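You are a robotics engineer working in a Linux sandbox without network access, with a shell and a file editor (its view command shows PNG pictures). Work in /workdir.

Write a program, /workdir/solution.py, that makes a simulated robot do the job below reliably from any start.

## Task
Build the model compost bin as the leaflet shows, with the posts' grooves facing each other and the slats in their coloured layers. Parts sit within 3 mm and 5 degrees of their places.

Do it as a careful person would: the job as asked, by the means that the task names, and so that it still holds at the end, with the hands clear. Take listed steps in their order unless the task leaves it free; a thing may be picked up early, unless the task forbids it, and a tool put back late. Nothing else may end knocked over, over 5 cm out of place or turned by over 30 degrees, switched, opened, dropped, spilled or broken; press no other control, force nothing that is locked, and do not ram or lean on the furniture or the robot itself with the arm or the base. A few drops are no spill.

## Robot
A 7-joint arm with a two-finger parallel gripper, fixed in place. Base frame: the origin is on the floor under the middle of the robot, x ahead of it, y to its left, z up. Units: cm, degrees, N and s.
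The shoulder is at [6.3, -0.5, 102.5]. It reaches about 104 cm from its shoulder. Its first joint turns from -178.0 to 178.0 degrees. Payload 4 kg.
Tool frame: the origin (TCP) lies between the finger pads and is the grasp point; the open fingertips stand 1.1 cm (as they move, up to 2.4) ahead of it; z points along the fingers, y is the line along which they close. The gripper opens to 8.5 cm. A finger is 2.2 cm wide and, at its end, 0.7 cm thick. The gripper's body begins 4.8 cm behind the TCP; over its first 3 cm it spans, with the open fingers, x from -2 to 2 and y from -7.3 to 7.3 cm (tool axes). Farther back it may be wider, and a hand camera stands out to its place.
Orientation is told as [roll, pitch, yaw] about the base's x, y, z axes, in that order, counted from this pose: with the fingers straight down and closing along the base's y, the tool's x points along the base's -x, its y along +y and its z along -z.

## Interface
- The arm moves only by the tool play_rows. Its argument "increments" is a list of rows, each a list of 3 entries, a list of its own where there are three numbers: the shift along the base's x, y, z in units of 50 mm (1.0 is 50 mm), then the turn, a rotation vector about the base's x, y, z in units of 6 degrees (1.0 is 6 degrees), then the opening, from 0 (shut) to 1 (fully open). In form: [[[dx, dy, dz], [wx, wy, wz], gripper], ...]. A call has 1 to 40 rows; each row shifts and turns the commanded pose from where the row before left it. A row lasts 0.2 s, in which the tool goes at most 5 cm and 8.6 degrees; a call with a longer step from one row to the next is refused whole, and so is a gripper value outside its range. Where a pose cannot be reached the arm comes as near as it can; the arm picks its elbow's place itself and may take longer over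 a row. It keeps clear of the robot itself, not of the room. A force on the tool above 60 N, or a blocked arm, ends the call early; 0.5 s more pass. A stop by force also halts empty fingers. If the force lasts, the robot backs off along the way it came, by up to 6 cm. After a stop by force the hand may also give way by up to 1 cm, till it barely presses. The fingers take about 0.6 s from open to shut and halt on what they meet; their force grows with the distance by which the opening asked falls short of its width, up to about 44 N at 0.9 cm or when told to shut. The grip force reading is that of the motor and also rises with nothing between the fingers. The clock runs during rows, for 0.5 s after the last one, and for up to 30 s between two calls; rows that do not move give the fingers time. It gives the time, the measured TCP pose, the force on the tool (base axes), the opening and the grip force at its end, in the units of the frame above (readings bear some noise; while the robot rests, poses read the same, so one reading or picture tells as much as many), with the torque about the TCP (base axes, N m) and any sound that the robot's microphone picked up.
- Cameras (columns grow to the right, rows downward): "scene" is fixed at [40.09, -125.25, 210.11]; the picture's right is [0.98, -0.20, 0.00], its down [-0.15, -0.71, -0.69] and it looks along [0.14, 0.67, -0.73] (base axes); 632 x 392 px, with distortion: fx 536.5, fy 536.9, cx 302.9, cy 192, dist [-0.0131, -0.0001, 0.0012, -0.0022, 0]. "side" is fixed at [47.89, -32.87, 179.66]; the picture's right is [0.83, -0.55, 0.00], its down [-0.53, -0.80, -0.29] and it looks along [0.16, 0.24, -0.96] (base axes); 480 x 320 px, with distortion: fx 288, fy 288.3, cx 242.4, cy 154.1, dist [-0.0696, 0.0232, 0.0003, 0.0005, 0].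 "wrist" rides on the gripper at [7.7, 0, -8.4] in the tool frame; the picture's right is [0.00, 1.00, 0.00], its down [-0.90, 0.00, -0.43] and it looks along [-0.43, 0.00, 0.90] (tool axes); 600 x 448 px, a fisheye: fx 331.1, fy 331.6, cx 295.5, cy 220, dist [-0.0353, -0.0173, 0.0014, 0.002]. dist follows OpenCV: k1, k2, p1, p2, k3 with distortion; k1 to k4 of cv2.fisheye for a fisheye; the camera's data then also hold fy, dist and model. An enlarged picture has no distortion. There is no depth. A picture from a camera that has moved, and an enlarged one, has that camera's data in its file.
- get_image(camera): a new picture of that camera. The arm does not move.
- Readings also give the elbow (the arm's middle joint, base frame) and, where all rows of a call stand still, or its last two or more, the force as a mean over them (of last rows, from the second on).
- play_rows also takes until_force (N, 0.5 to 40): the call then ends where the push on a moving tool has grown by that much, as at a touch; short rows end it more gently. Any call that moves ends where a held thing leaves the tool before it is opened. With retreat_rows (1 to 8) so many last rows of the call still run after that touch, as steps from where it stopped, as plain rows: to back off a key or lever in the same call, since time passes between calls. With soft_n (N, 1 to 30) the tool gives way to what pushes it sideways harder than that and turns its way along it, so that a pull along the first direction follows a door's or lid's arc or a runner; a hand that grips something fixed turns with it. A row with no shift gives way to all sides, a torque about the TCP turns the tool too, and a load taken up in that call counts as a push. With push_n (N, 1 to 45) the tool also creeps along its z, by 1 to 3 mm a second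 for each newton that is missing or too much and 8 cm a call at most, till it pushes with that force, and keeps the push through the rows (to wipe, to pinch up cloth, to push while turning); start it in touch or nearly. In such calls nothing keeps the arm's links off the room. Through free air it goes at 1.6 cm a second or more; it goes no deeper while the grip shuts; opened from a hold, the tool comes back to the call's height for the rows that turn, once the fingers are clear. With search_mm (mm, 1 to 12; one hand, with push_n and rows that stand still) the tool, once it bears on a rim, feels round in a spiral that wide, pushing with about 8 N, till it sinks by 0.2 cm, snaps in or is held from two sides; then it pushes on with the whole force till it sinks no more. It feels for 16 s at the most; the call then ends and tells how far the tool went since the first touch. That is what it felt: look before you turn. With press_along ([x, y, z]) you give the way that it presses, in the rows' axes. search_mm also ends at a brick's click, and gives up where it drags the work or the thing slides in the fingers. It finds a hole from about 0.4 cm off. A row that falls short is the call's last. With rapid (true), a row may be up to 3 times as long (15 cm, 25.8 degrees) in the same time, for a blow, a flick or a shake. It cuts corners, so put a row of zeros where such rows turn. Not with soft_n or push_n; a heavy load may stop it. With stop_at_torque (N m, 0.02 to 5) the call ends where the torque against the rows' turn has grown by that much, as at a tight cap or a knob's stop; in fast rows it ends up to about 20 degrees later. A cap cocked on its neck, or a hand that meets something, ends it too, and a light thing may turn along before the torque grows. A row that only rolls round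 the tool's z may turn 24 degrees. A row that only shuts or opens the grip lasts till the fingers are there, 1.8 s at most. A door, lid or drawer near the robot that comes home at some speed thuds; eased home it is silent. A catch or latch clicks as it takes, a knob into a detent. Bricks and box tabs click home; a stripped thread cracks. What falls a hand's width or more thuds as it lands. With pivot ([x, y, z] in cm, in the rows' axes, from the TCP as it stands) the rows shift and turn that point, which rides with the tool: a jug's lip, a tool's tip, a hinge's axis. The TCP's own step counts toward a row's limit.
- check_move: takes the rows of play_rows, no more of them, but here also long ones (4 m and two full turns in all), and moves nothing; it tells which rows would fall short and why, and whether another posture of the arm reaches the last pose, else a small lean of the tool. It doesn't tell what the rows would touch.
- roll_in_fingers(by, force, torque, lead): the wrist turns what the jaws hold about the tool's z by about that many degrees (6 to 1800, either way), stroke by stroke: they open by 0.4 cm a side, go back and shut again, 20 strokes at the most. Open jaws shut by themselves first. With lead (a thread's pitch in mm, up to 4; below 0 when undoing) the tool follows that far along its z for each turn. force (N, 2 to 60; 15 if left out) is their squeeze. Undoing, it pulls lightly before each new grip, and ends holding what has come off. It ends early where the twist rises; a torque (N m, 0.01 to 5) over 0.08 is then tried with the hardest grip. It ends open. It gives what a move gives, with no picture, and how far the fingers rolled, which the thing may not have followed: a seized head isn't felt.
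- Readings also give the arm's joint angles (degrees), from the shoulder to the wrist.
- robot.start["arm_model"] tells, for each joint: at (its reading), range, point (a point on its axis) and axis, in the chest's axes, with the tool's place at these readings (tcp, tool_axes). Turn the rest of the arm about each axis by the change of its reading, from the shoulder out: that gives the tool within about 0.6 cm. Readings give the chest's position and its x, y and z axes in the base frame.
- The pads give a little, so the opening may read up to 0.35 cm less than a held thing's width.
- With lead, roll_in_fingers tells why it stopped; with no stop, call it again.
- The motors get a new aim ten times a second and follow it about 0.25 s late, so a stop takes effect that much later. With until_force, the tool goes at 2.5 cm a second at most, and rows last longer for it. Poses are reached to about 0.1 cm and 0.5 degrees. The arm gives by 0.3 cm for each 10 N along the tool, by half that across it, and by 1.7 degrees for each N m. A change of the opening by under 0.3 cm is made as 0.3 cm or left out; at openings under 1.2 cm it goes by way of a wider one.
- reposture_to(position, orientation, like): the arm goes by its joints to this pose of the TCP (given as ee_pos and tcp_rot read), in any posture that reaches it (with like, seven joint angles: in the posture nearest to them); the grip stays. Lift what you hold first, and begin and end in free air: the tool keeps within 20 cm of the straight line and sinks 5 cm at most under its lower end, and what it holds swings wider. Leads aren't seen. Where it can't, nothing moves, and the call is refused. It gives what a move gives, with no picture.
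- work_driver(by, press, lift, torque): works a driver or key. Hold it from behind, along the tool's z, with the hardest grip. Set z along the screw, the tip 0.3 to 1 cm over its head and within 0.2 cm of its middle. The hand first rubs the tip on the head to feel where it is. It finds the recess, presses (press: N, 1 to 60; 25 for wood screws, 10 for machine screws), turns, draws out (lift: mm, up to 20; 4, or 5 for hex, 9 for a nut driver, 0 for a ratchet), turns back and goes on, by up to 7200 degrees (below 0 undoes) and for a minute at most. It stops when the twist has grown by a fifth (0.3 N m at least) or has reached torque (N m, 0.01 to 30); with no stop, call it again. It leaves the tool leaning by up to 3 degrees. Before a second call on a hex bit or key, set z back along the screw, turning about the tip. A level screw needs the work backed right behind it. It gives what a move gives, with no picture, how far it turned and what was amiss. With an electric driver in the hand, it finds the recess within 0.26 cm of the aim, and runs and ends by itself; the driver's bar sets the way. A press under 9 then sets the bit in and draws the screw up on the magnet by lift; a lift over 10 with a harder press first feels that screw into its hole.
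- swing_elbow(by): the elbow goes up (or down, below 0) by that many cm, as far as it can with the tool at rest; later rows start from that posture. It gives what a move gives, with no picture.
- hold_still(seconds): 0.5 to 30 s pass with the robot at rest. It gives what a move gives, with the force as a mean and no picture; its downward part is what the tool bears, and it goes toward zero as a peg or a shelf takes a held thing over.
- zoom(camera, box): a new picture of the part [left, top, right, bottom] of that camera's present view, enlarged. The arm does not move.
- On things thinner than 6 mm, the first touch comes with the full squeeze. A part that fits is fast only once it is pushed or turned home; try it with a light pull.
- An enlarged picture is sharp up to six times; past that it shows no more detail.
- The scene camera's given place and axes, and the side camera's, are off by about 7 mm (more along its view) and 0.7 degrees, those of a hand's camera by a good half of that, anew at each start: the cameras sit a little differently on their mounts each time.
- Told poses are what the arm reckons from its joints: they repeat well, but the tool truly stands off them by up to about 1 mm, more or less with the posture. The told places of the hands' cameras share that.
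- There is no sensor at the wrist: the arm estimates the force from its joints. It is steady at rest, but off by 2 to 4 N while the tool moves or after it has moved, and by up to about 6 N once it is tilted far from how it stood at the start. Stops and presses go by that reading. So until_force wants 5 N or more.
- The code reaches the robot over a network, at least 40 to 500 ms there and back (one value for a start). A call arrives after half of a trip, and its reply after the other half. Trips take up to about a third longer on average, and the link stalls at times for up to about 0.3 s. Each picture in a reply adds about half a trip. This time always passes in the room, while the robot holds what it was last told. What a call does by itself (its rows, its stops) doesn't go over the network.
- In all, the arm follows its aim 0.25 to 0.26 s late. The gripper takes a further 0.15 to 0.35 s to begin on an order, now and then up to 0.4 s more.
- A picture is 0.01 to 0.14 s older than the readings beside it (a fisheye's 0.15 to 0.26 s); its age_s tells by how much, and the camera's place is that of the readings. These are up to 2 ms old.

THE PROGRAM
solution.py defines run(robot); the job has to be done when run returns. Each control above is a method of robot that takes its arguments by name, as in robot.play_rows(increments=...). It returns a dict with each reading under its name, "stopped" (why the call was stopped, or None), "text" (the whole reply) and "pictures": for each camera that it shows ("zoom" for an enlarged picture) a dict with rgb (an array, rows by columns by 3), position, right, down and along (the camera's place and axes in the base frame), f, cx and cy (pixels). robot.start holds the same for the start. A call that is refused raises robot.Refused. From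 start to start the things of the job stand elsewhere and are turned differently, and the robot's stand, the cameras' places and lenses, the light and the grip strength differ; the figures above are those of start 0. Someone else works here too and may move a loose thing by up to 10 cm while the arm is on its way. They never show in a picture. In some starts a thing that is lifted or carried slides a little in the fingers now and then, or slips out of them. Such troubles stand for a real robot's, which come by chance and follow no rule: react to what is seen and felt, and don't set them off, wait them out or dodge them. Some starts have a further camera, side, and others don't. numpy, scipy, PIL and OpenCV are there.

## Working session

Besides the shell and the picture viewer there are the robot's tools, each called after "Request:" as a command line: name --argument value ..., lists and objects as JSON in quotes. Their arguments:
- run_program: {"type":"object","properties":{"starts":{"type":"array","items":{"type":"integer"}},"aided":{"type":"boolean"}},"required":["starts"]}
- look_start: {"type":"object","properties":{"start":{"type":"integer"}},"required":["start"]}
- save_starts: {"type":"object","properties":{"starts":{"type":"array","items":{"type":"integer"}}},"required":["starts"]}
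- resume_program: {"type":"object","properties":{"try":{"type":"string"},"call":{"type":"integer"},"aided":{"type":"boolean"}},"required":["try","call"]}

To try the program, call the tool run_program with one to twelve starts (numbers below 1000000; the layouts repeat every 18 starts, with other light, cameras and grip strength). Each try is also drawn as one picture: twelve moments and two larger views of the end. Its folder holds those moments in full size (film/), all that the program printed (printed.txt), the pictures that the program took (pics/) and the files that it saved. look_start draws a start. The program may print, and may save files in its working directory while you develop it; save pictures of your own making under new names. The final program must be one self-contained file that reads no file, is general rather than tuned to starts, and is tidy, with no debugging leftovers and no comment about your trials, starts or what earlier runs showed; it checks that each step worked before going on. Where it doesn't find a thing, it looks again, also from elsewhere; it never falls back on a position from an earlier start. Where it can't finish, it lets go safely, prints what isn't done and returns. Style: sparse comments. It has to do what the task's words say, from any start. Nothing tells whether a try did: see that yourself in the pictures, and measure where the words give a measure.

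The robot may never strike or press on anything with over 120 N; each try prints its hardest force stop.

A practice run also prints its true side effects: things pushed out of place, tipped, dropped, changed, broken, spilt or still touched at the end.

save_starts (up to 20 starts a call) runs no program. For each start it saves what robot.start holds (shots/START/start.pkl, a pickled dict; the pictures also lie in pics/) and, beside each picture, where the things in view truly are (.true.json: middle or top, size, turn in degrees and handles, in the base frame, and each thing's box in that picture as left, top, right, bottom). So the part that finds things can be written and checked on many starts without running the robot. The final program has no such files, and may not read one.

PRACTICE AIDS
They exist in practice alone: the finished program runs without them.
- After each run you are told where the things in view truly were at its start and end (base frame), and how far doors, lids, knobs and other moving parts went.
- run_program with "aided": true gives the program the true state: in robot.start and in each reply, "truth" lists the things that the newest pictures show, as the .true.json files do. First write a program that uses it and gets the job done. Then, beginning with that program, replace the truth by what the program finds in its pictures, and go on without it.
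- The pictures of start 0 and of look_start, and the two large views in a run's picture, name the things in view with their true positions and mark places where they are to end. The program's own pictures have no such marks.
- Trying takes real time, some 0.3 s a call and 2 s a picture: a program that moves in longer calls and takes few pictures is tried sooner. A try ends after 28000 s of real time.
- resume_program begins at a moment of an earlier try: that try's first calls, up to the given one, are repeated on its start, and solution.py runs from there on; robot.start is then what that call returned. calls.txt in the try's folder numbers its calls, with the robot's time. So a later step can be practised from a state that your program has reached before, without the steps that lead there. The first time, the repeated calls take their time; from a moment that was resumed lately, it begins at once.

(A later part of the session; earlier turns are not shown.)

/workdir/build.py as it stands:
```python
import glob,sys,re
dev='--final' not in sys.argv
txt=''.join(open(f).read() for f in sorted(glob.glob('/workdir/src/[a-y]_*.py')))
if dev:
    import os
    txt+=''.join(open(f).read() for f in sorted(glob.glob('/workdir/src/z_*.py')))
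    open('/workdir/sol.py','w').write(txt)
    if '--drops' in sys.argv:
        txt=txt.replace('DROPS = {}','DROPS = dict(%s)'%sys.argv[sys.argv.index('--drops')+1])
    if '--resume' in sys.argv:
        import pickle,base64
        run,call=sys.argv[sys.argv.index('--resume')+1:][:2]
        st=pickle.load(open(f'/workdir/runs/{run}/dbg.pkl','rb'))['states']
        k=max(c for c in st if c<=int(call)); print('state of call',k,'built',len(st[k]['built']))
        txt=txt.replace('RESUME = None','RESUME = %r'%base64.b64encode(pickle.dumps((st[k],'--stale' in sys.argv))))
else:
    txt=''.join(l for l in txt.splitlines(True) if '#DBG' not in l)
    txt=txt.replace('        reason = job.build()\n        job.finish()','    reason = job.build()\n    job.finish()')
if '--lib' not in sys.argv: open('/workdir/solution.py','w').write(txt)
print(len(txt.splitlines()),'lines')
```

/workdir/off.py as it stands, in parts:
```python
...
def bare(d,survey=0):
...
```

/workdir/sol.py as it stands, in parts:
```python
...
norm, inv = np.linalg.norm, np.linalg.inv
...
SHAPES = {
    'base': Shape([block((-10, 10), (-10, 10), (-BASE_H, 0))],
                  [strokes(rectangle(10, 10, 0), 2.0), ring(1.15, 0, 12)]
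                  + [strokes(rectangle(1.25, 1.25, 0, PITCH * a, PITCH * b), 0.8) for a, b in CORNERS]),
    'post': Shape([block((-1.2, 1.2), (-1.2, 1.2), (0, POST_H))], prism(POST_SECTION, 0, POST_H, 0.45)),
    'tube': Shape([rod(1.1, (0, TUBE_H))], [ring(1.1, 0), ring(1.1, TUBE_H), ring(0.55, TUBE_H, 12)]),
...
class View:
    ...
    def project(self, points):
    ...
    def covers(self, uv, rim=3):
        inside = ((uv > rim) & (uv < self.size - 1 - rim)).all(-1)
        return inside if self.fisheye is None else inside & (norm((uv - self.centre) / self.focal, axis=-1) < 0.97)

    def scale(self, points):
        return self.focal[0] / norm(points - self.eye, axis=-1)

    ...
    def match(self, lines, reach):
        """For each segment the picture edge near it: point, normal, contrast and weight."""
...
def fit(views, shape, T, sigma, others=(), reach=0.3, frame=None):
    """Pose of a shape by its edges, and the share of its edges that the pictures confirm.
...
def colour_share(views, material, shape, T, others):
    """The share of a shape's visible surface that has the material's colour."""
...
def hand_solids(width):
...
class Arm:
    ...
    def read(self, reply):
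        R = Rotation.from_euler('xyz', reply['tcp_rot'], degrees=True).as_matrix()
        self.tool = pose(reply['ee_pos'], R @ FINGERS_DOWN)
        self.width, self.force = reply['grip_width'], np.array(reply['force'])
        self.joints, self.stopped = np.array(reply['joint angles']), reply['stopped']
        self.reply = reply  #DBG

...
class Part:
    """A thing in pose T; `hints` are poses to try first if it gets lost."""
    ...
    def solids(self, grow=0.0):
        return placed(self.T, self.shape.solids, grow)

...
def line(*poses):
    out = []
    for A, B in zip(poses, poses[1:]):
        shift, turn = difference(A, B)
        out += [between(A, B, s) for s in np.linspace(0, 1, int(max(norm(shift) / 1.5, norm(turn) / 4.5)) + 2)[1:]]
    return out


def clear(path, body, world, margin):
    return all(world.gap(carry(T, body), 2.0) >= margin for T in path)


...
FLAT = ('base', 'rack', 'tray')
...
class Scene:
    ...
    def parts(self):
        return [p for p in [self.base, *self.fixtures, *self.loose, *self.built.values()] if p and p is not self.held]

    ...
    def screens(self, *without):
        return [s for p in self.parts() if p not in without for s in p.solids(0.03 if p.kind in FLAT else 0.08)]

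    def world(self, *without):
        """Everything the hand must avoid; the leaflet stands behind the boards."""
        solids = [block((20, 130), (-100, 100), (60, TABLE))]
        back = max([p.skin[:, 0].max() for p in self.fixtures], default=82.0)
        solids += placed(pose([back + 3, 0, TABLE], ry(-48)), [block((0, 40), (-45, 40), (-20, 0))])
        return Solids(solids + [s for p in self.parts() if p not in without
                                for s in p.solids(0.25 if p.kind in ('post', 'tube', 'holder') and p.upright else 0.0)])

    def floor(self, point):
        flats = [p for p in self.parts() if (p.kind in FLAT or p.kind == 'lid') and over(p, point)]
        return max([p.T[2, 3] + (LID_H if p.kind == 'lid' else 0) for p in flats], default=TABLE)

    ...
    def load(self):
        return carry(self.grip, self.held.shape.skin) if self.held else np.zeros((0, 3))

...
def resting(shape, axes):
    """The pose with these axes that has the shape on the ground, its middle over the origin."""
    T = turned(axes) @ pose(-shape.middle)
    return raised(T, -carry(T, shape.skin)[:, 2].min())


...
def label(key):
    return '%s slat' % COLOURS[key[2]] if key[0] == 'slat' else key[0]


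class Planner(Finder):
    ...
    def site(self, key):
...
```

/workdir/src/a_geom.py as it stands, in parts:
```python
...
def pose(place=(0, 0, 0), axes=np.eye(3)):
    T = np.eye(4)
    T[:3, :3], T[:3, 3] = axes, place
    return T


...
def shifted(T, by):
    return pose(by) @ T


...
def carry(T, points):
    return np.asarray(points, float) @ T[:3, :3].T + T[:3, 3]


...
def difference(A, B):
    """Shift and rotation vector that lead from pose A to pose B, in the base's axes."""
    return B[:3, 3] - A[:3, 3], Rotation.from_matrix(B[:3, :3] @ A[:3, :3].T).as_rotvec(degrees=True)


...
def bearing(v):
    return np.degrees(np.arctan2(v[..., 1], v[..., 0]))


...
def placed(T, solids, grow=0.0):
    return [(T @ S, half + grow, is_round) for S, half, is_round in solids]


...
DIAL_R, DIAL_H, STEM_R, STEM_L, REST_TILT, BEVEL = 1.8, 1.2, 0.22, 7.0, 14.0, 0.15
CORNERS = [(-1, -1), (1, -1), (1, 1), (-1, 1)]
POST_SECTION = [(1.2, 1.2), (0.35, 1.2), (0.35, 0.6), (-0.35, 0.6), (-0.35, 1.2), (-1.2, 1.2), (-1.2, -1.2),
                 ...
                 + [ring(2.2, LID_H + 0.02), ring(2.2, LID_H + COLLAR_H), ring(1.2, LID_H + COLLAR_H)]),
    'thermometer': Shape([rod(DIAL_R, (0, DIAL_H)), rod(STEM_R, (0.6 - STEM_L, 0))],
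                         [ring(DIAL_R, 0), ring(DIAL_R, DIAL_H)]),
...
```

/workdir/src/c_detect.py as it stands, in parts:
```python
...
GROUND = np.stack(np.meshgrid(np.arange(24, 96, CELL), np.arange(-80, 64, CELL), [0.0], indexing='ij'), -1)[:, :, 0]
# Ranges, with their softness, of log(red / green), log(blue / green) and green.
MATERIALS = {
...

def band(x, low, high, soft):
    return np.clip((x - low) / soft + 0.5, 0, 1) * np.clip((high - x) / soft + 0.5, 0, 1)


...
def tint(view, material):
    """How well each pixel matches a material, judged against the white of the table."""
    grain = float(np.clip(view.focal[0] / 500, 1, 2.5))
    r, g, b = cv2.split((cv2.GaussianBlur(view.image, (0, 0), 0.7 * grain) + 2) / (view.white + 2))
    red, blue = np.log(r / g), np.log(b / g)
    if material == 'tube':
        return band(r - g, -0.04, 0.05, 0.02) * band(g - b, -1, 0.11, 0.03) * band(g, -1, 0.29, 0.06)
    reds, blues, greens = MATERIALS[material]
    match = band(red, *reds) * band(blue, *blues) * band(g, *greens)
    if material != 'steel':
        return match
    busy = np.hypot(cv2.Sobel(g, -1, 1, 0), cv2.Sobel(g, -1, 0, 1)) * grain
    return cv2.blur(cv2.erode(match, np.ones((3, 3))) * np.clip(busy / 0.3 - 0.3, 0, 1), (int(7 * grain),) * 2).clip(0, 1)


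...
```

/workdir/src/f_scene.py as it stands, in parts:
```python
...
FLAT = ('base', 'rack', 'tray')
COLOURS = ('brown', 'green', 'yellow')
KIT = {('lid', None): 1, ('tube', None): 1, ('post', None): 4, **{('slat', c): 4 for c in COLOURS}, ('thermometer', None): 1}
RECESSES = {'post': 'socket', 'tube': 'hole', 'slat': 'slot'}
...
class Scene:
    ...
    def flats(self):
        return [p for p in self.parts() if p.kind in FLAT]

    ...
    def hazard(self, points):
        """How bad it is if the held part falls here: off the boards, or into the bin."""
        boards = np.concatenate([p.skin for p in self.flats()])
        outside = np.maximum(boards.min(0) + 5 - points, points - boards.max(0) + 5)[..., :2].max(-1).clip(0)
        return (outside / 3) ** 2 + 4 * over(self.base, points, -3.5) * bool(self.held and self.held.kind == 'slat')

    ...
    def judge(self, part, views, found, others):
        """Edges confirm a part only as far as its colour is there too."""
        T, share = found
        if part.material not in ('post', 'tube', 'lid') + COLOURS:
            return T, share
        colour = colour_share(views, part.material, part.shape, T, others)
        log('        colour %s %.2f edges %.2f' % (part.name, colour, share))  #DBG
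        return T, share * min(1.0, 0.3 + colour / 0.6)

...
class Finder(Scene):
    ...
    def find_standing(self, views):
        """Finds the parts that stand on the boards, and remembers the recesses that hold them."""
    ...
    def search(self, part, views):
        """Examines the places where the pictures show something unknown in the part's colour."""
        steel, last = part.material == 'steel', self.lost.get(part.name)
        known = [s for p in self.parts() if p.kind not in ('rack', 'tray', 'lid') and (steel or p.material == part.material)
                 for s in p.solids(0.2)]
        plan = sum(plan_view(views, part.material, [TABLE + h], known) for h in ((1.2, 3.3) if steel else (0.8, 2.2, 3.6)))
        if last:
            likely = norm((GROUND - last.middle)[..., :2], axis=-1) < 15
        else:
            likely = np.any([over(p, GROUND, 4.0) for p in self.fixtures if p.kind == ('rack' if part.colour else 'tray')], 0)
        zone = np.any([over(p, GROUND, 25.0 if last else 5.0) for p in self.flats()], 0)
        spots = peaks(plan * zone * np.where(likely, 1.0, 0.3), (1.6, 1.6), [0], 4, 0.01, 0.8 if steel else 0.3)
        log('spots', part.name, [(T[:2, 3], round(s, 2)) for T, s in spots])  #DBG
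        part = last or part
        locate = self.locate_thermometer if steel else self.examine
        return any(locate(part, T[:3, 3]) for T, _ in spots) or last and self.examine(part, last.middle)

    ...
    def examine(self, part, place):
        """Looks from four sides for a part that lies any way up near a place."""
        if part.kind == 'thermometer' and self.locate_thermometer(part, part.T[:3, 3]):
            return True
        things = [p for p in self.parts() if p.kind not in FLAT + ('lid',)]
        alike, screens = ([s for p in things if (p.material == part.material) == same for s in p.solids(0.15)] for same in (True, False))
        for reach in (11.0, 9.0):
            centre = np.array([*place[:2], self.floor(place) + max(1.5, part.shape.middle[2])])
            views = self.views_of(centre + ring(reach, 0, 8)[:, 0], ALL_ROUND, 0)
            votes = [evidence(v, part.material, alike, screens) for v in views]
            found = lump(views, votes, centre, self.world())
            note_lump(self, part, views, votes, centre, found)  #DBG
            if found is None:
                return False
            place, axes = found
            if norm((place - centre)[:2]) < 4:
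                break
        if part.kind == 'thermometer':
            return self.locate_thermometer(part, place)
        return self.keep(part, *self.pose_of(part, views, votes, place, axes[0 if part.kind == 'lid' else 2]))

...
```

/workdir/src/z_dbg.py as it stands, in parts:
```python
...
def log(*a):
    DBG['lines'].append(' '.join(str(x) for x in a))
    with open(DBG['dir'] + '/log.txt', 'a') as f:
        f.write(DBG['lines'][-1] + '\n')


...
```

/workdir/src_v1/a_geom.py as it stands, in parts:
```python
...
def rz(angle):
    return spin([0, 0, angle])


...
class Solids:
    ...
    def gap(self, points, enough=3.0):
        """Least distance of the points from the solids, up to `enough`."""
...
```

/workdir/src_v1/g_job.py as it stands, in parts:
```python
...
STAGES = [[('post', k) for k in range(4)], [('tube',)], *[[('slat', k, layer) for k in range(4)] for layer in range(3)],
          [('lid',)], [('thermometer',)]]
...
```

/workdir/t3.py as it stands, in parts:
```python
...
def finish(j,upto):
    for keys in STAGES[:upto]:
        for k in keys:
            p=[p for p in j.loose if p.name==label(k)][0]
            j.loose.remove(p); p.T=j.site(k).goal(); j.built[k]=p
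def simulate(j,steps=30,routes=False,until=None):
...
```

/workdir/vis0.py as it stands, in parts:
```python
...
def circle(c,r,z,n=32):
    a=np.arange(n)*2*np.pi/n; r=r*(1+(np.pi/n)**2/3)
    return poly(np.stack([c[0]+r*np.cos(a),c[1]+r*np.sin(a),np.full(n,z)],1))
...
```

View /workdir/view/routes.png

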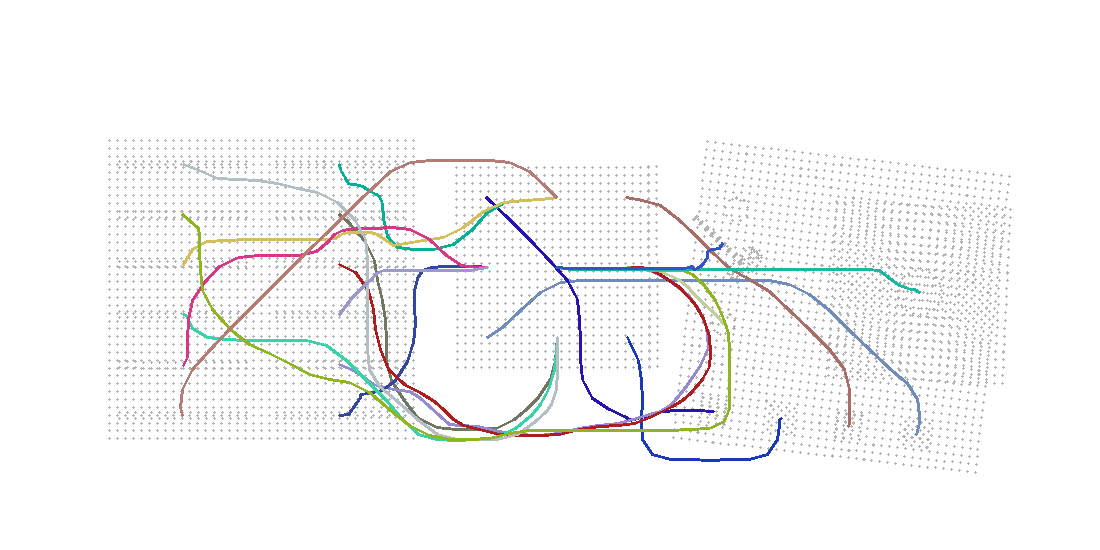

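```bash
cd /workdir && wc -l src/*.py && cat > t4.py <<'E'
# offline coverage of fallen parts
from t3 import *
run,kind,n=sys.argv[1],sys.argv[2],int(sys.argv[3])
d=load(run); rng=np.random.default_rng(int(sys.argv[4]) if len(sys.argv)>4 else 0)
lines=[]
sol.log=lambda *a: None if 'adopted' in a[0] else lines.append(' '.join(str(x) for x in a))
for k in range(n):
    j=bare(d)
    stage={'post':0,'tube':1,'slat':2+rng.integers(3)}[kind]
    finish(j,stage)
    name=label(STAGES[stage][0])
    for key in STAGES[stage][:rng.integers(len(STAGES[stage]))]:
        p=[p for p in j.loose if p.name==name][0]; j.loose.remove(p); p.T=j.site(key).goal(); j.built[key]=p
    part=[p for p in j.loose if p.name==name][0]
    home=part.middle
    while True:
        s=rng.random(); xy=home*(1-s)+j.base.T[:3,3]*s+rng.normal(0,6,3)
        T=shifted(resting(part.shape,rz(rng.uniform(0,360))@LYING[kind]),[xy[0],xy[1],j.floor(xy)])
        if j.world(part).gap(carry(T,part.shape.skin))>-0.02: break
    part.T=T; lines.clear(); t=time.time()
    r=simulate(j,10,until=part)
    print('#',k,'stage',stage,'built',len(j.built),(part.middle*0+xy-j.base.T[:3,3])[:2],'heading %.0f'%bearing(T[:3,0 if kind=='slat' else 2]),'steps',r,'OK' if part not in j.loose else 'FAIL','%.0fs'%(time.time()-t))
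    for l in lines: print('     ',l[:l.index(' t 0')])
E
python t4.py 015_start1 slat 8
```

```text
  268 src/a_geom.py
  190 src/b_vision.py
  147 src/c_detect.py
  162 src/d_arm.py
  217 src/e_plan.py
  474 src/f_scene.py
  395 src/g_job.py
  181 src/z_dbg.py
 2034 total
# 0 stage 4 built 16 [ 0.38 16.5 ] heading -31 steps 3 OK 9s
      == rest z90 [59.64 11.95] yellow slat [63.64  5.8  75.66] z90 cost 33.4 leans 0 0 w 3.2 [0.   2.18 1.6 ]
      == rest z90 [53.51  9.42] yellow slat [61.03 12.75 75.66] z90 cost 21.0 leans 60 -30 w 3.2 [2.02 1.97 1.6 ]
      == ('slat', 3, 2) yellow slat [53.51 11.02 80.74] z90 cost 4.8 leans 65 -25 w 0.6 [ 0.6  -0.   -0.49]
# 1 stage 3 built 12 [ 2.59 16.21] heading 45 steps 3 OK 32s
      == rest z90 [ 49.72 -31.27] green slat [65.84  5.5  75.66] z90 cost 33.3 leans 0 0 w 3.2 [0.   2.18 1.6 ]
      == rest z90 [53.51 12.62] green slat [ 51.11 -32.07  75.65] z90 cost 20.9 leans 60 -30 w 3.2 [-2.02  1.97  1.6 ]
      == ('slat', 3, 1) green slat [53.51 11.02 80.74] z90 cost 4.8 leans 65 -25 w 0.6 [-0.6  -0.   -0.49]
# 2 stage 2 built 8 [-3.32  0.78] heading 49 steps 3 OK 35s
      == rest z90 [ 52.49 -32.87] brown slat [59.93 -9.92 76.54] z90 cost 36.2 leans 0 0 w 3.2 [-4.    2.18  1.6 ]
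      == rest z90 [48.48 12.64] brown slat [ 51.11 -32.07  75.65] z90 cost 22.3 leans 60 -30 w 3.2 [ 2.02 -1.97  1.6 ]
      == ('slat', 3, 0) brown slat [48.49 11.04 80.73] z90 cost 6.2 leans 70 -20 w 0.6 [ 0.99 -0.   -1.13]
# 3 stage 3 built 12 [ 2.54 16.99] heading 83 steps 2 OK 9s
      == rest z90 [53.51  9.42] green slat [65.8   6.29 75.66] z90 cost 20.9 leans 60 -30 w 3.2 [-1.98  1.97  1.6 ]
      == ('slat', 3, 1) green slat [53.51 11.02 80.74] z90 cost 4.8 leans 65 -25 w 0.6 [ 0.6  -0.   -0.49]
# 4 stage 4 built 14 [-0.91 32.7 ] heading 108 steps 2 OK 2s
      == rest z90 [53.51  9.42] yellow slat [62.34 22.   75.66] z90 cost 20.9 leans 60 -30 w 3.2 [2.02 1.97 1.6 ]
      == ('slat', 1, 2) yellow slat [53.51 11.02 80.74] z90 cost 4.8 leans 65 -25 w 0.6 [ 0.6  -0.   -0.49]
# 5 stage 4 built 16 [ 4.13 21.2 ] heading -134 steps 3 OK 6s
      == rest z90 [59.64 11.95] yellow slat [67.38 10.5  75.66] z90 cost 33.3 leans 0 0 w 3.2 [0.   2.18 1.6 ]
      == rest z90 [53.51  9.42] yellow slat [61.03 12.75 75.66] z90 cost 21.0 leans 60 -30 w 3.2 [2.02 1.97 1.6 ]
      == ('slat', 3, 2) yellow slat [53.51 11.02 80.74] z90 cost 4.8 leans 65 -25 w 0.6 [ 0.6  -0.   -0.49]
# 6 stage 4 built 17 [-7.68 32.22] heading -77 steps 2 OK 3s
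      == rest z90 [53.51 12.62] yellow slat [55.58 21.51 75.66] z90 cost 21.0 leans 60 -30 w 3.2 [-2.02  1.97  1.6 ]
      == ('slat', 3, 2) yellow slat [53.51 11.02 80.74] z90 cost 4.8 leans 65 -25 w 0.6 [-0.6  -0.   -0.49]
# 7 stage 2 built 7 [1.94 7.12] heading -64 steps 3 OK 26s
      == rest z90 [68.53  9.42] brown slat [65.19 -3.59 76.54] z90 cost 35.2 leans 60 -30 w 3.2 [-6.02  1.97  1.6 ]
      == rest z0 [68.53 11.02] brown slat [68.53 11.02 80.76] z90 cost 15.5 leans -40 50 w 0.6 [-0.09  0.    3.91]
      == ('slat', 1, 0) brown slat [68.53 11.02 76.01] z0 cost 1.1 leans 15 15 w 0.6 [ 1.37 -0.    4.07]
```

```bash
cd /workdir && python - <<'E'
s=open('src/f_scene.py').read()
s=s.replace('''        """How bad it is if the held part falls here: off the boards, or into the bin."""
        boards = np.concatenate([p.skin for p in self.flats()])
        outside = np.maximum(boards.min(0) + 5 - points, points - boards.max(0) + 5)[..., :2].max(-1).clip(0)
''','''        """How bad it is if the held part falls here: near the table's edge, off the boards, or into the bin."""
        boards = np.concatenate([p.skin for p in self.flats()])
        outside = np.maximum(boards.min(0) + [11, 5, 0] - points, points - boards.max(0) + 4)[..., :2].max(-1).clip(0)
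''')
open('src/f_scene.py','w').write(s)
E
python build.py --lib; (python t4.py 015_start1 post 10 > /tmp/a.txt &  python t4.py 015_start3 tube 6 > /tmp/b.txt; wait); cat /tmp/a.txt /tmp/b.txt
```

```text
2034 lines
# 0 stage 0 built 3 [-30.59 -37.15] heading 63 steps 1 OK 0s
      == ('post', 3) post [ 32.66 -47.86  75.2 ] z90 cost 5.9 leans -25 65 w 2.4 [-1.89  0.   10.48]
# 1 stage 0 built 4 [-2.88 -1.97] heading -1 steps 1 OK 0s
      == ('post', 3) post [ 60.38 -12.67  77.44] z90 cost 6.7 leans -20 70 w 2.4 [-1.96  0.    7.31]
# 2 stage 0 built 4 [-2.93 -4.11] heading -40 steps 1 OK 0s
      == ('post', 3) post [ 60.33 -14.82  77.44] z90 cost 9.4 leans -20 70 w 2.4 [-1.96  0.    7.31]
# 3 stage 0 built 4 [-17.28  -5.32] heading 122 steps 1 OK 0s
      == ('post', 3) post [ 45.98 -16.02  75.2 ] z90 cost 9.5 leans -15 75 w 2.4 [-2.6  0.   7.3]
# 4 stage 0 built 2 [-15.58   1.12] heading 108 steps 1 OK 0s
      == ('post', 3) post [47.67 -9.59 75.2 ] z90 cost 6.0 leans -25 65 w 2.4 [-1.89  0.   10.48]
# 5 stage 0 built 3 [ 4.76 -1.54] heading -169 steps 1 OK 0s
      == ('post', 3) post [ 68.01 -12.25  77.44] z90 cost 6.5 leans -15 75 w 2.4 [-2.02  0.   10.14]
# 6 stage 0 built 4 [-15.41 -20.79] heading 41 steps 1 OK 0s
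      == ('post', 3) post [ 47.85 -31.5   76.57] z90 cost 7.5 leans -15 75 w 2.4 [-2.02  0.    7.14]
# 7 stage 0 built 3 [ 8.92 -4.33] heading -7 steps 2 OK 2s
      == rest z90 [ 62.46 -11.5 ] post [ 72.18 -15.04  77.44] z90 cost 15.0 leans 5 5 w 2.4 [-2.08  0.    9.42]
      == ('post', 3) post [65.24 -6.69 77.44] z90 cost 5.9 leans -25 65 w 2.4 [-1.89  0.   10.48]
# 8 stage 0 built 4 [-16.12 -16.78] heading -139 steps 1 OK 0s
      == ('post', 3) post [ 47.14 -27.48  76.57] z90 cost 5.9 leans -25 65 w 2.4 [-1.89  0.   10.48]
# 9 stage 0 built 1 [-3.81 -8.65] heading -26 steps 1 OK 0s
      == ('post', 3) post [ 59.45 -19.35  77.44] z90 cost 6.3 leans -15 75 w 2.4 [-2.02  0.   10.14]
# 0 stage 1 built 5 [-1.8  -0.01] heading 10 steps 2 OK 9s
      == rest z90 [56.63 -4.42] tube [54.81 -9.68 77.35] z90 cost 16.1 leans 10 10 w 2.2 [-2.07  0.    9.64]
      == ('tube',) tube [ 56.63 -11.67  77.36] z90 cost 6.1 leans -30 60 w 2.2 [-2.34  0.   14.35]
# 1 stage 1 built 5 [-0.51 -7.83] heading 112 steps 1 OK 0s
      == ('tube',) tube [ 56.1  -17.5   77.35] z90 cost 13.8 leans 33 -60 w 2.2 [-2.26 -0.6  11.35]
# 2 stage 1 built 5 [ 4.03 -9.97] heading 162 steps 2 OK 9s
      == rest z90 [ 56.63 -18.92] tube [ 60.64 -19.64  77.35] z90 cost 18.3 leans -10 -10 w 2.2 [-2.07  0.   12.64]
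      == ('tube',) tube [ 56.63 -11.67  77.36] z90 cost 8.8 leans 60 -30 w 2.2 [-1.35  0.   15.34]
# 3 stage 1 built 5 [-3.3   0.79] heading -18 steps 2 OK 1s
      == rest z0 [ 57.32 -27.78] tube [53.31 -8.88 77.35] z90 cost 14.7 leans -20 70 w 2.2 [-1.97  0.   10.72]
      == ('tube',) tube [ 57.34 -27.75  81.71] z0 cost 0.0 leans 0 0 w 2.2 [ 0.   0.  12.4]
# 4 stage 1 built 5 [1.53 5.41] heading -64 steps 1 OK 0s
      == ('tube',) tube [58.14 -4.25 77.35] z90 cost 9.8 leans -25 70 w 2.2 [-2.45  0.66 13.92]
# 5 stage 1 built 5 [ -5.85 -14.34] heading 149 steps 2 OK 9s
      == rest z90 [56.63 -4.42] tube [ 50.76 -24.01  76.44] z90 cost 18.0 leans -20 -20 w 2.2 [-2.54  0.    9.08]
      == ('tube',) tube [ 56.63 -11.67  77.36] z90 cost 6.1 leans -30 60 w 2.2 [-2.34  0.   14.35]
```

```bash
cd /workdir && cat > t_cs.py <<'E'
from off import *
import sys,collections
for run in sys.argv[1:]:
    try: d=load(run)
    except Exception as e: print(run,'no',repr(e)[:60]); continue
    j=bare(d)
    views=[d['view'](k) for k in range(11,19)]
    out=collections.defaultdict(list)
    for p in j.loose+j.fixtures[2:]:
        if p.kind=='thermometer': continue
        near=sorted([v for v in views if v.covers(v.project(p.middle))],key=lambda v:-v.scale(p.middle))[:4]
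        out[p.material].append(colour_share(near,p.material,p.shape,p.T,j.screens(p)))
    single=collections.defaultdict(list)
    import re
    for l in open(f'runs/{run}/log.txt'):
        m=re.match(r'  \[\d+\] refit (.*) share (\S+) shot (\d+) \[(.*?)\] (\S+)',l)
        if 'TROUBLE' in l: break
        if m and m[1].split()[-1] in ('slat','post','tube','lid') and float(m[2])>0.6:
            kind=m[1].split()[-1]; col=m[1].split()[0] if kind=='slat' else None
            T=pose([float(x) for x in m[4].split()],rz(float(m[5]))); p=Part(kind,T,col)
            v=d['view'](int(m[3])-1)
            st=[s for c,s in sorted(d['states'].items())]
            others=[s for q in j.parts() if q.kind in FLAT for s in q.solids(0.03)]
            if T[2,3]<74.6 or kind=='lid': single[p.material].append(colour_share([v],p.material,p.shape,T,others+[s for q in j.loose if norm(q.middle-p.middle)>3 and kind!='lid' for s in q.solids()]))
    print(run,' '.join('%s %.2f'%(k,min(v)) for k,v in sorted(out.items())),'| single',' '.join('%s %.2f'%(k,min(v)) for k,v in sorted(single.items())))
E
python t_cs.py 015_start{1,2,3,4,5,7,8,9,10,11,13,14}
```

```text
015_start1 brown 0.91 green 0.94 lid 0.91 post 0.60 tube 0.74 yellow 0.63 | single brown 0.40 green 0.94 lid 0.90 post 0.69 tube 0.80 yellow 0.93
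015_start2 brown 0.67 green 0.77 lid 0.89 post 0.59 tube 0.74 yellow 0.61 | single 
015_start3 brown 0.94 green 0.95 lid 0.92 post 0.46 tube 0.78 yellow 0.65 | single post 0.60
015_start4 brown 0.95 green 0.92 lid 0.91 post 0.62 tube 0.91 yellow 0.63 | single brown 0.36 green 0.86 lid 0.91 post 0.46 tube 0.90 yellow 0.92
015_start5 brown 0.92 green 0.96 lid 0.92 post 0.64 tube 0.93 yellow 0.64 | single brown 0.93 post 0.69 tube 0.84
015_start7 brown 0.92 green 0.94 lid 0.92 post 0.63 tube 0.88 yellow 0.65 | single brown 0.93 post 0.65 tube 0.89
015_start8 brown 0.88 green 0.91 lid 0.92 post 0.66 tube 0.83 yellow 0.57 | single post 0.87
015_start9 no FileNotFoundError(2, 'No such file or directory')
015_start10 brown 0.87 green 0.94 lid 0.92 post 0.63 tube 0.85 yellow 0.60 | single brown 0.92 green 0.83 lid 0.90 post 0.70 tube 0.91 yellow 0.93
015_start11 brown 0.80 green 0.92 lid 0.92 post 0.67 tube 0.73 yellow 0.67 | single brown 0.84 green 0.93 lid 0.90 post 0.71 tube 0.61 yellow 0.93
015_start13 no FileNotFoundError(2, 'No such file or directory')
015_start14 brown 0.95 green 0.92 lid 0.92 post 0.66 tube 0.78 yellow 0.68 | single brown 0.94 green 0.92 lid 0.93 post 0.57 tube 0.85 yellow 0.90
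```

```bash
cd /workdir && cat t_tint.py | head -50; python - <<'E'
import pickle,numpy as np
t=pickle.load(open('/workdir/tints.pkl','rb'))
print(type(t), {k:np.shape(v) if not isinstance(v,list) else (len(v),np.shape(v[0])) for k,v in t.items()})
E
```

```text
from off import *
import sys
from collections import defaultdict
mats=['post','tube','lid','brown','green','yellow']
D=defaultdict(list)
for s in (1,2,3,4,5,7,8,10,11,14):
    d=load('015_start%d'%s); j=bare(d)
    fish=[k for k,x in enumerate(d['shots']) if x[0].get('model')=='fisheye']
    k0=[k for k in range(len(d['shots'])) if d['shots'][k][0].get('model')!='fisheye' and d['shots'][k][0]['f']<900]
    first=next(k for k in range(4,60) if all(i in k0 for i in range(k,k+8)) and abs(d['shots'][k][1][1,3]-j.fixtures[0].T[1,3])<14 and d['shots'][k][1][2,3]>100)
    for k in range(first,first+8):
        v=d['view'](k); r,g,b=cv2.split((cv2.GaussianBlur(v.image,(0,0),1)+2)/(v.white+2))
        F=np.dstack([np.log(r/g),np.log(b/g),g])
        for p in j.parts():
            if p.kind=='thermometer': continue
            pts,ar=p.shape.facets(p.T,v.eye); uv=v.project(pts)
            scr=[x for q in j.parts() if q is not p for x in q.solids(0.3 if q.kind not in FLAT else 0.1)]
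            ok=v.covers(uv)&~Solids(v.hand+scr).hide(v.eye,pts)&(ar>0.3*ar.max()*0.3)
            if ok.sum(): D[p.colour or p.kind].append(np.c_[v.sample(F,uv[ok][None])[0],np.full(ok.sum(),s)])
pickle.dump({k:np.concatenate(v) for k,v in D.items()},open('tints.pkl','wb'))
<class 'dict'> {'base': (12284, 4), 'rack': (5905, 4), 'brown': (27719, 4), 'green': (27712, 4), 'yellow': (27166, 4), 'tray': (4057, 4), 'post': (27093, 4), 'holder': (8442, 4), 'lid': (7988, 4), 'tube': (5633, 4)}
```

```bash
cd /workdir && cat > /tmp/sc.py <<'E'
import pickle,numpy as np,cv2
t=pickle.load(open('/workdir/tints.pkl','rb'))
col=dict(rack=(200,200,0),tray=(200,200,0),brown=(0,0,120),yellow=(0,200,255),post=(255,0,255),holder=(255,0,255),tube=(0,0,0),base=(128,128,128))
im=np.full((600,1500,3),255,np.uint8)
rng=np.random.default_rng(0)
P=[]
for k,c in col.items():
    v=t[k][rng.choice(len(t[k]),3000)]
    for r,b,g,s in v: P.append((r,b,g,c))
rng.shuffle(P:=np.array(P,object))
for r,b,g,c in P:
    rr=r+0.27*g
    cv2.circle(im,(int(50+700*rr),int(50-300*b)),1,c,-1)
    cv2.circle(im,(int(800+700*rr),int(580-500*g)),1,c,-1)
for x in np.arange(0,1,0.1):
    for o in (50,800):
        cv2.line(im,(int(o+700*x),590),(int(o+700*x),600),(0,0,0)); cv2.putText(im,'%.1f'%x,(int(o+700*x)-10,585),0,0.4,(0,0,0))
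for y in np.arange(0,1.8,0.2): cv2.putText(im,'-%.1f'%y,(0,int(50+300*y)),0,0.4,(0,0,0))
for y in np.arange(0,1.1,0.1): cv2.putText(im,'%.1f'%y,(760,int(580-500*y)),0,0.4,(0,0,0))
cv2.imwrite('/workdir/view/sc.png',im)
E
python /tmp/sc.py
```

```text
(no output)
```

View /workdir/view/sc.png

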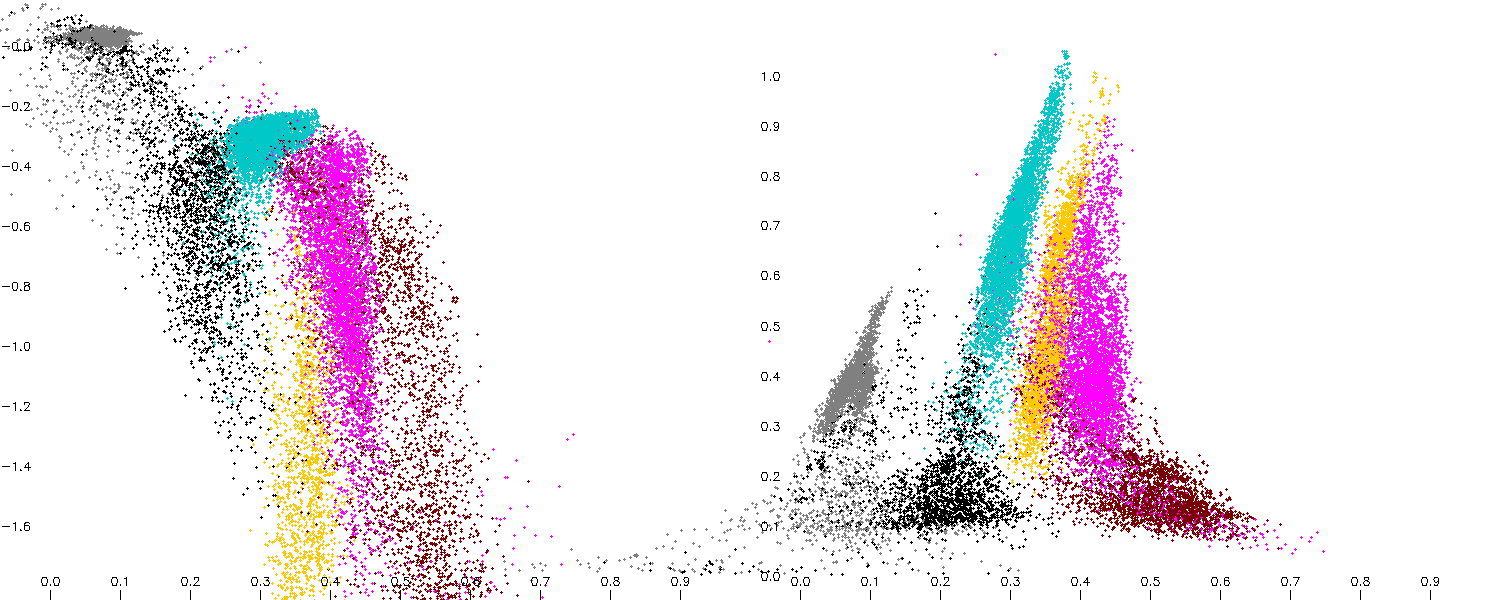

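```bash
cd /workdir && python - <<'E'
s=open('src/c_detect.py').read()
a=s.index('# Ranges, with'); b=s.index('def band')
s=s[:a]+'''# Ranges, with their softness, of redness, blueness and brightness.
MATERIALS = {
    'base': ((-0.06, 0.14, 0.06), (-0.14, 0.18, 0.08), (0.26, 0.62, 0.08)),
    'steel': ((-0.05, 0.17, 0.06), (-0.14, 0.18, 0.08), (0.3, 2, 0.1)),
    'wood': ((0.12, 0.26, 0.05), (-0.55, -0.16, 0.08), (0.5, 2, 0.1)),
    'post': ((0.25, 0.58, 0.04), (-1.5, -0.25, 0.1), (0.16, 2, 0.1)),
    'lid': ((-3, -0.27, 0.1), (-0.62, 0.1, 0.1), (-1, 2, 0.1)),
    'brown': ((0.27, 0.78, 0.08), (-4, 1, 0.1), (-1, 0.38, 0.08)),
    'green': ((-0.78, -0.08, 0.1), (-4, -0.55, 0.1), (-1, 2, 0.1)),
    'yellow': ((0.17, 0.37, 0.06), (-4, -0.75, 0.15), (0.2, 2, 0.08)),
}
ALIKE = {'post': ('post', 'yellow', 'brown'), 'yellow': ('yellow', 'post'), 'brown': ('brown', 'post', 'tube'),
         'tube': ('tube', 'brown'), 'green': ('green',), 'lid': ('lid', 'green'), 'steel': ('base', 'tube', 'post') + COLOURS}


'''+s[b:]
s=s.replace("red, blue = np.log(r / g), np.log(b / g)","red, blue = np.log(r / g) + 0.1 * g, np.log(b / g)")
open('src/c_detect.py','w').write(s)
s=open('src/f_scene.py').read()
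s=s.replace("COLOURS = ('brown', 'green', 'yellow')\n","")
s=s.replace("""        known = [s for p in self.parts() if p.kind not in ('rack', 'tray', 'lid') and (steel or p.material == part.material)
                 for s in p.solids(0.2)]
""","""        known = [s for p in self.parts() if p.material in ALIKE[part.material] for s in p.solids(0.2)]
""")
s=s.replace("if (p.material == part.material) == same for s in p.solids(0.15)] for same in (True, False))","if (p.material in ALIKE[part.material]) == same for s in p.solids(0.15)]\n                          for same in (True, False))")
s=s.replace("min(1.0, 0.3 + colour / 0.6)","min(1.0, 0.1 + colour / 0.7)")
open('src/f_scene.py','w').write(s)
s=open('src/a_geom.py').read()
s=s.replace("CORNERS = [","COLOURS = ('brown', 'green', 'yellow')\nCORNERS = [")
open('src/a_geom.py','w').write(s)
E
cat > t_st.py <<'E'
from off import *
import sys
sol.log=lambda *a:None; sol.show=lambda *a,**k:None
for run in sys.argv[1:]:
    d=load(run); j=bare(d); old=j.loose+j.fixtures[2:]
    k0=[k for k in range(len(d['shots'])) if d['shots'][k][0].get('model')!='fisheye' and d['shots'][k][0]['f']<900]
    first=next(k for k in range(4,60) if all(i in k0 for i in range(k,k+8)) and abs(d['shots'][k][1][1,3]-j.fixtures[0].T[1,3])<14 and d['shots'][k][1][2,3]>100)
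    views=[d['view'](k) for k in [1,2,3]+list(range(first,first+8))]
    j.loose=[]; j.fixtures=j.fixtures[:2]; j.homes=[]
    t=time.time(); j.find_standing(views)
    err=[min([norm(p.middle-q.middle)+norm(difference(p.T,q.T)[1])/10*(p.kind=='post') for q in j.parts() if q.name==p.name] or [99]) for p in old if p.kind!='thermometer']
    spots=[]
    j.locate_thermometer=lambda part,place: spots.append(place)
    j.search(Part('thermometer',np.eye(4)),views)
    th=[p for p in old if p.kind=='thermometer']
    print(run,len(j.loose),len(j.fixtures),len(j.homes),'max err %.2f'%max(err),'%.0fs'%(time.time()-t),[round(norm((s-carry(th[0].T,[0,0,0.6]))[:2]),1) for s in spots] if th else None)
E
python build.py --lib; (python t_st.py 015_start{1,2,3,4,5} > /tmp/a.txt & python t_st.py 015_start{7,8,10,11,14} >/tmp/b.txt; wait); cat /tmp/a.txt /tmp/b.txt; python t_cs.py 015_start{1,3,4,8,14}
```

```text
2036 lines
015_start1 18 3 17 max err 0.02 30s [np.float64(0.3), np.float64(9.4), np.float64(6.3), np.float64(17.8)]
015_start2 18 3 17 max err 0.04 31s [np.float64(5.1), np.float64(0.5), np.float64(23.6), np.float64(22.0)]
015_start3 18 3 17 max err 0.01 31s [np.float64(0.7), np.float64(9.4), np.float64(9.5), np.float64(11.2)]
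015_start4 18 3 17 max err 0.01 31s [np.float64(0.6), np.float64(20.6), np.float64(6.0), np.float64(9.4)]
015_start5 18 3 17 max err 0.01 33s [np.float64(1.1), np.float64(17.1), np.float64(9.2), np.float64(21.4)]
015_start7 18 3 17 max err 0.54 31s [np.float64(1.2), np.float64(37.4), np.float64(17.9), np.float64(17.6)]
015_start8 18 3 17 max err 0.01 27s [np.float64(0.4), np.float64(8.5), np.float64(18.9), np.float64(12.6)]
015_start10 18 3 17 max err 0.02 33s [np.float64(0.5), np.float64(6.0), np.float64(19.8), np.float64(14.0)]
015_start11 18 3 17 max err 0.01 37s [np.float64(1.2), np.float64(16.7), np.float64(3.0), np.float64(18.3)]
015_start14 18 3 17 max err 0.01 33s [np.float64(0.1), np.float64(7.8), np.float64(9.1), np.float64(21.0)]
015_start1 brown 0.91 green 0.94 lid 0.91 post 0.80 tube 0.74 yellow 0.91 | single brown 0.40 green 0.94 lid 0.90 post 0.87 tube 0.80 yellow 0.93
015_start3 brown 0.94 green 0.95 lid 0.92 post 0.78 tube 0.78 yellow 0.92 | single post 0.74
015_start4 brown 0.95 green 0.92 lid 0.91 post 0.79 tube 0.91 yellow 0.93 | single brown 0.35 green 0.89 lid 0.91 post 0.66 tube 0.90 yellow 0.93
015_start8 brown 0.88 green 0.91 lid 0.92 post 0.82 tube 0.83 yellow 0.89 | single post 0.93
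015_start14 brown 0.95 green 0.92 lid 0.92 post 0.82 tube 0.78 yellow 0.94 | single brown 0.94 green 0.93 lid 0.93 post 0.82 tube 0.85 yellow 0.93
```

```bash
cd /workdir && cat > t_gr.py <<'E'
from off import *
import sys
sol.log=lambda *a:None
for run in sys.argv[1:]:
    d=load(run)
    for n,g in enumerate(d['grips']):
        if g['kind']!='slat' or not g['truth']: continue
        t=g['truth'][0]; c=np.array(t.get('centre',t.get('middle')))
        shape=SHAPES['slat']; pads=g['pads']; T=g['T']
        v=d['view'](g['shot']); v.hand=placed(v.tool,hand_solids(v.width))
        firm=fit([v],shape,T,g['sigma']*[0.3,1,0.2,1,0.1,1],(),0.15,pads)
        e=lambda S:(pads[:3,:3].T@(c-carry(S,shape.middle)))[[0,2]]
        rot=difference(np.eye(4),inv(pads)@g['found']@inv(T)@pads)[1][1]
        print(run[4:],n,g['shot'],'prior err',e(T),'firm %.2f'%firm[1],e(firm[0]),'found',e(g['found']),'rot %.1f'%rot,'size',t.get('size'), [ (k,t[k]) for k in t if k not in('size','centre','middle','box','name')])
E
python t_gr.py 015_start{1,2,4,7,8,10,11,14} > /tmp/gr.txt; wc -l /tmp/gr.txt; head -3 /tmp/gr.txt; awk '{print}' /tmp/gr.txt | python -c "
import sys,re
for l in sys.stdin:
    m=re.search(r'prior err \[(.*?)\] firm (\S+) \[(.*?)\] found \[(.*?)\] rot (\S+)',l)
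    p=[abs(float(x)) for x in m[1].split()]; f=[abs(float(x)) for x in m[4].split()]
    if max(p)>0.22 or max(f)>0.2 or abs(float(m[5]))>1 or float(m[2])<0.8: print(l[:170].rstrip())
"
```

```text
82 /tmp/gr.txt
start1 5 49 prior err [-0.06  0.03] firm 1.00 [-0.06  0.04] found [-0.06  0.04] rot -0.1 size [12.7, 0.6, 3.2] [('yaw', -180.0), ('tilt', 0), ('foot_top_z', [90.7, 93.9])]
start1 6 54 prior err [-0.07  0.  ] firm 0.92 [-0.07  0.01] found [-0.07  0.01] rot -0.0 size [12.7, 0.6, 3.2] [('yaw', -90.0), ('tilt', 0), ('foot_top_z', [93.8, 97.0])]
start1 7 59 prior err [-0.   -0.02] firm 0.93 [-0.05  0.01] found [-0.05  0.01] rot -0.1 size [12.7, 0.6, 3.2] [('yaw', 0.0), ('tilt', 0), ('foot_top_z', [90.7, 94.0])]
start1 14 94 prior err [ 0.12 -0.08] firm 0.77 [ 0.14 -0.01] found [-0.   0.3] rot 2.3 size [12.7, 0.6, 3.2] [('yaw', -90.0), ('tilt', 0), ('foot_top_z', [93.8, 97.0])]
start2 5 73 prior err [0.2  0.69] firm 0.68 [0.13 0.68] found [ 0.12 -0.03] rot 4.3 size [12.7, 0.6, 3.2] [('yaw', 0.0), ('tilt', 5), ('foot_top_z', [92.6, 96.9])]
start2 10 99 prior err [-0.01  0.43] firm 0.72 [0.01 0.41] found [0.01 0.07] rot -0.8 size [12.7, 0.6, 3.2] [('yaw', 90.0), ('tilt', 2), ('foot_top_z', [90.2, 93.7])]
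start2 13 114 prior err [0.03 0.26] firm 0.81 [0.03 0.24] found [0.03 0.17] rot 1.2 size [12.7, 0.6, 3.2] [('yaw', -179.0), ('tilt', 0), ('foot_top_z', [88.0, 91.3])]
start2 15 124 prior err [0.22 0.36] firm 0.83 [0.22 0.27] found [0.02 0.55] rot 1.6 size [12.7, 0.6, 3.2] [('yaw', -179.0), ('tilt', 0), ('foot_top_z', [93.4, 96.7])]
start2 16 127 prior err [0.26 0.59] firm 0.43 [0.1 0.6] found [ 0.03 -0.04] rot 14.7 size [12.7, 0.6, 3.2] [('yaw', -179.0), ('tilt', 16), ('foot_top_z', [91.6, 98.1])]
start4 6 54 prior err [0.02 0.12] firm 0.74 [0.05 0.08] found [0.05 0.08] rot 0.1 size [12.7, 0.6, 3.2] [('yaw', 178.0), ('tilt', 1), ('foot_top_z', [96.8, 100.1])]
start7 6 84 prior err [-0.25  0.39] firm 0.76 [-0.1   0.38] found [-0.05 -0.  ] rot -0.4 size [12.7, 0.6, 3.2] [('yaw', -90.0), ('tilt', 1), ('foot_top_z', [79.9, 83.3])]
start8 5 65 prior err [-0.06  0.07] firm 0.77 [0.02 0.08] found [0.02 0.08] rot -0.1 size [12.7, 0.6, 3.2] [('yaw', -171.0), ('tilt', 0), ('foot_top_z', [96.7, 100.0])]
start8 6 70 prior err [-0.1  -0.01] firm 0.81 [-0.08 -0.02] found [-0.07 -0.11] rot -3.7 size [12.7, 0.6, 3.2] [('yaw', -81.0), ('tilt', 1), ('foot_top_z', [88.3, 91.6])]
start8 9 87 prior err [-0.03  0.09] firm 0.82 [0.03 0.15] found [-0.08  0.43] rot 1.7 size [12.7, 0.6, 3.2] [('yaw', -171.0), ('tilt', 0), ('foot_top_z', [93.7, 96.9])]
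start8 10 90 prior err [-0.11  0.46] firm 0.65 [-0.13  0.44] found [-0.08  0.42] rot -1.8 size [12.7, 0.6, 3.2] [('yaw', -171.0), ('tilt', 4), ('foot_top_z', [100.0, 104.
start10 6 53 prior err [-0.13  0.09] firm 0.80 [-0.02  0.06] found [ 0.04 -0.15] rot -1.4 size [12.7, 0.6, 3.2] [('yaw', 179.0), ('tilt', 0), ('foot_top_z', [96.7, 99.9])
start10 8 63 prior err [-0.14 -0.06] firm 0.88 [-0.13 -0.01] found [-0.13 -0.13] rot -1.9 size [12.7, 0.6, 3.2] [('yaw', -2.0), ('tilt', 0), ('foot_top_z', [90.6, 93.9])]
start10 11 78 prior err [-0.05 -0.02] firm 0.88 [-0.05 -0.02] found [-0.06 -0.12] rot -1.6 size [12.7, 0.6, 3.2] [('yaw', 88.0), ('tilt', 1), ('foot_top_z', [90.7, 94.0])
start11 7 58 prior err [-0.1   0.07] firm 0.62 [0.02 0.08] found [0.02 0.08] rot -0.1 size [12.7, 0.6, 3.2] [('yaw', -179.0), ('tilt', 0), ('foot_top_z', [96.8, 100.1])]
start11 11 76 prior err [-0.08  0.01] firm 0.88 [-0.08  0.01] found [-0.09 -0.23] rot -3.8 size [12.7, 0.6, 3.2] [('yaw', 90.0), ('tilt', 0), ('foot_top_z', [93.7, 96.9])
start14 14 91 prior err [-0.04  0.06] firm 0.83 [-0.04  0.14] found [-0.03 -0.04] rot -2.3 size [12.7, 0.6, 3.2] [('yaw', 95.0), ('tilt', 0), ('foot_top_z', [93.8, 97.1])
start14 15 96 prior err [-0.03  0.08] firm 0.82 [-0.02  0.13] found [-0.02  0.36] rot 2.4 size [12.7, 0.6, 3.2] [('yaw', -175.0), ('tilt', 0), ('foot_top_z', [93.8, 97.0]
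```

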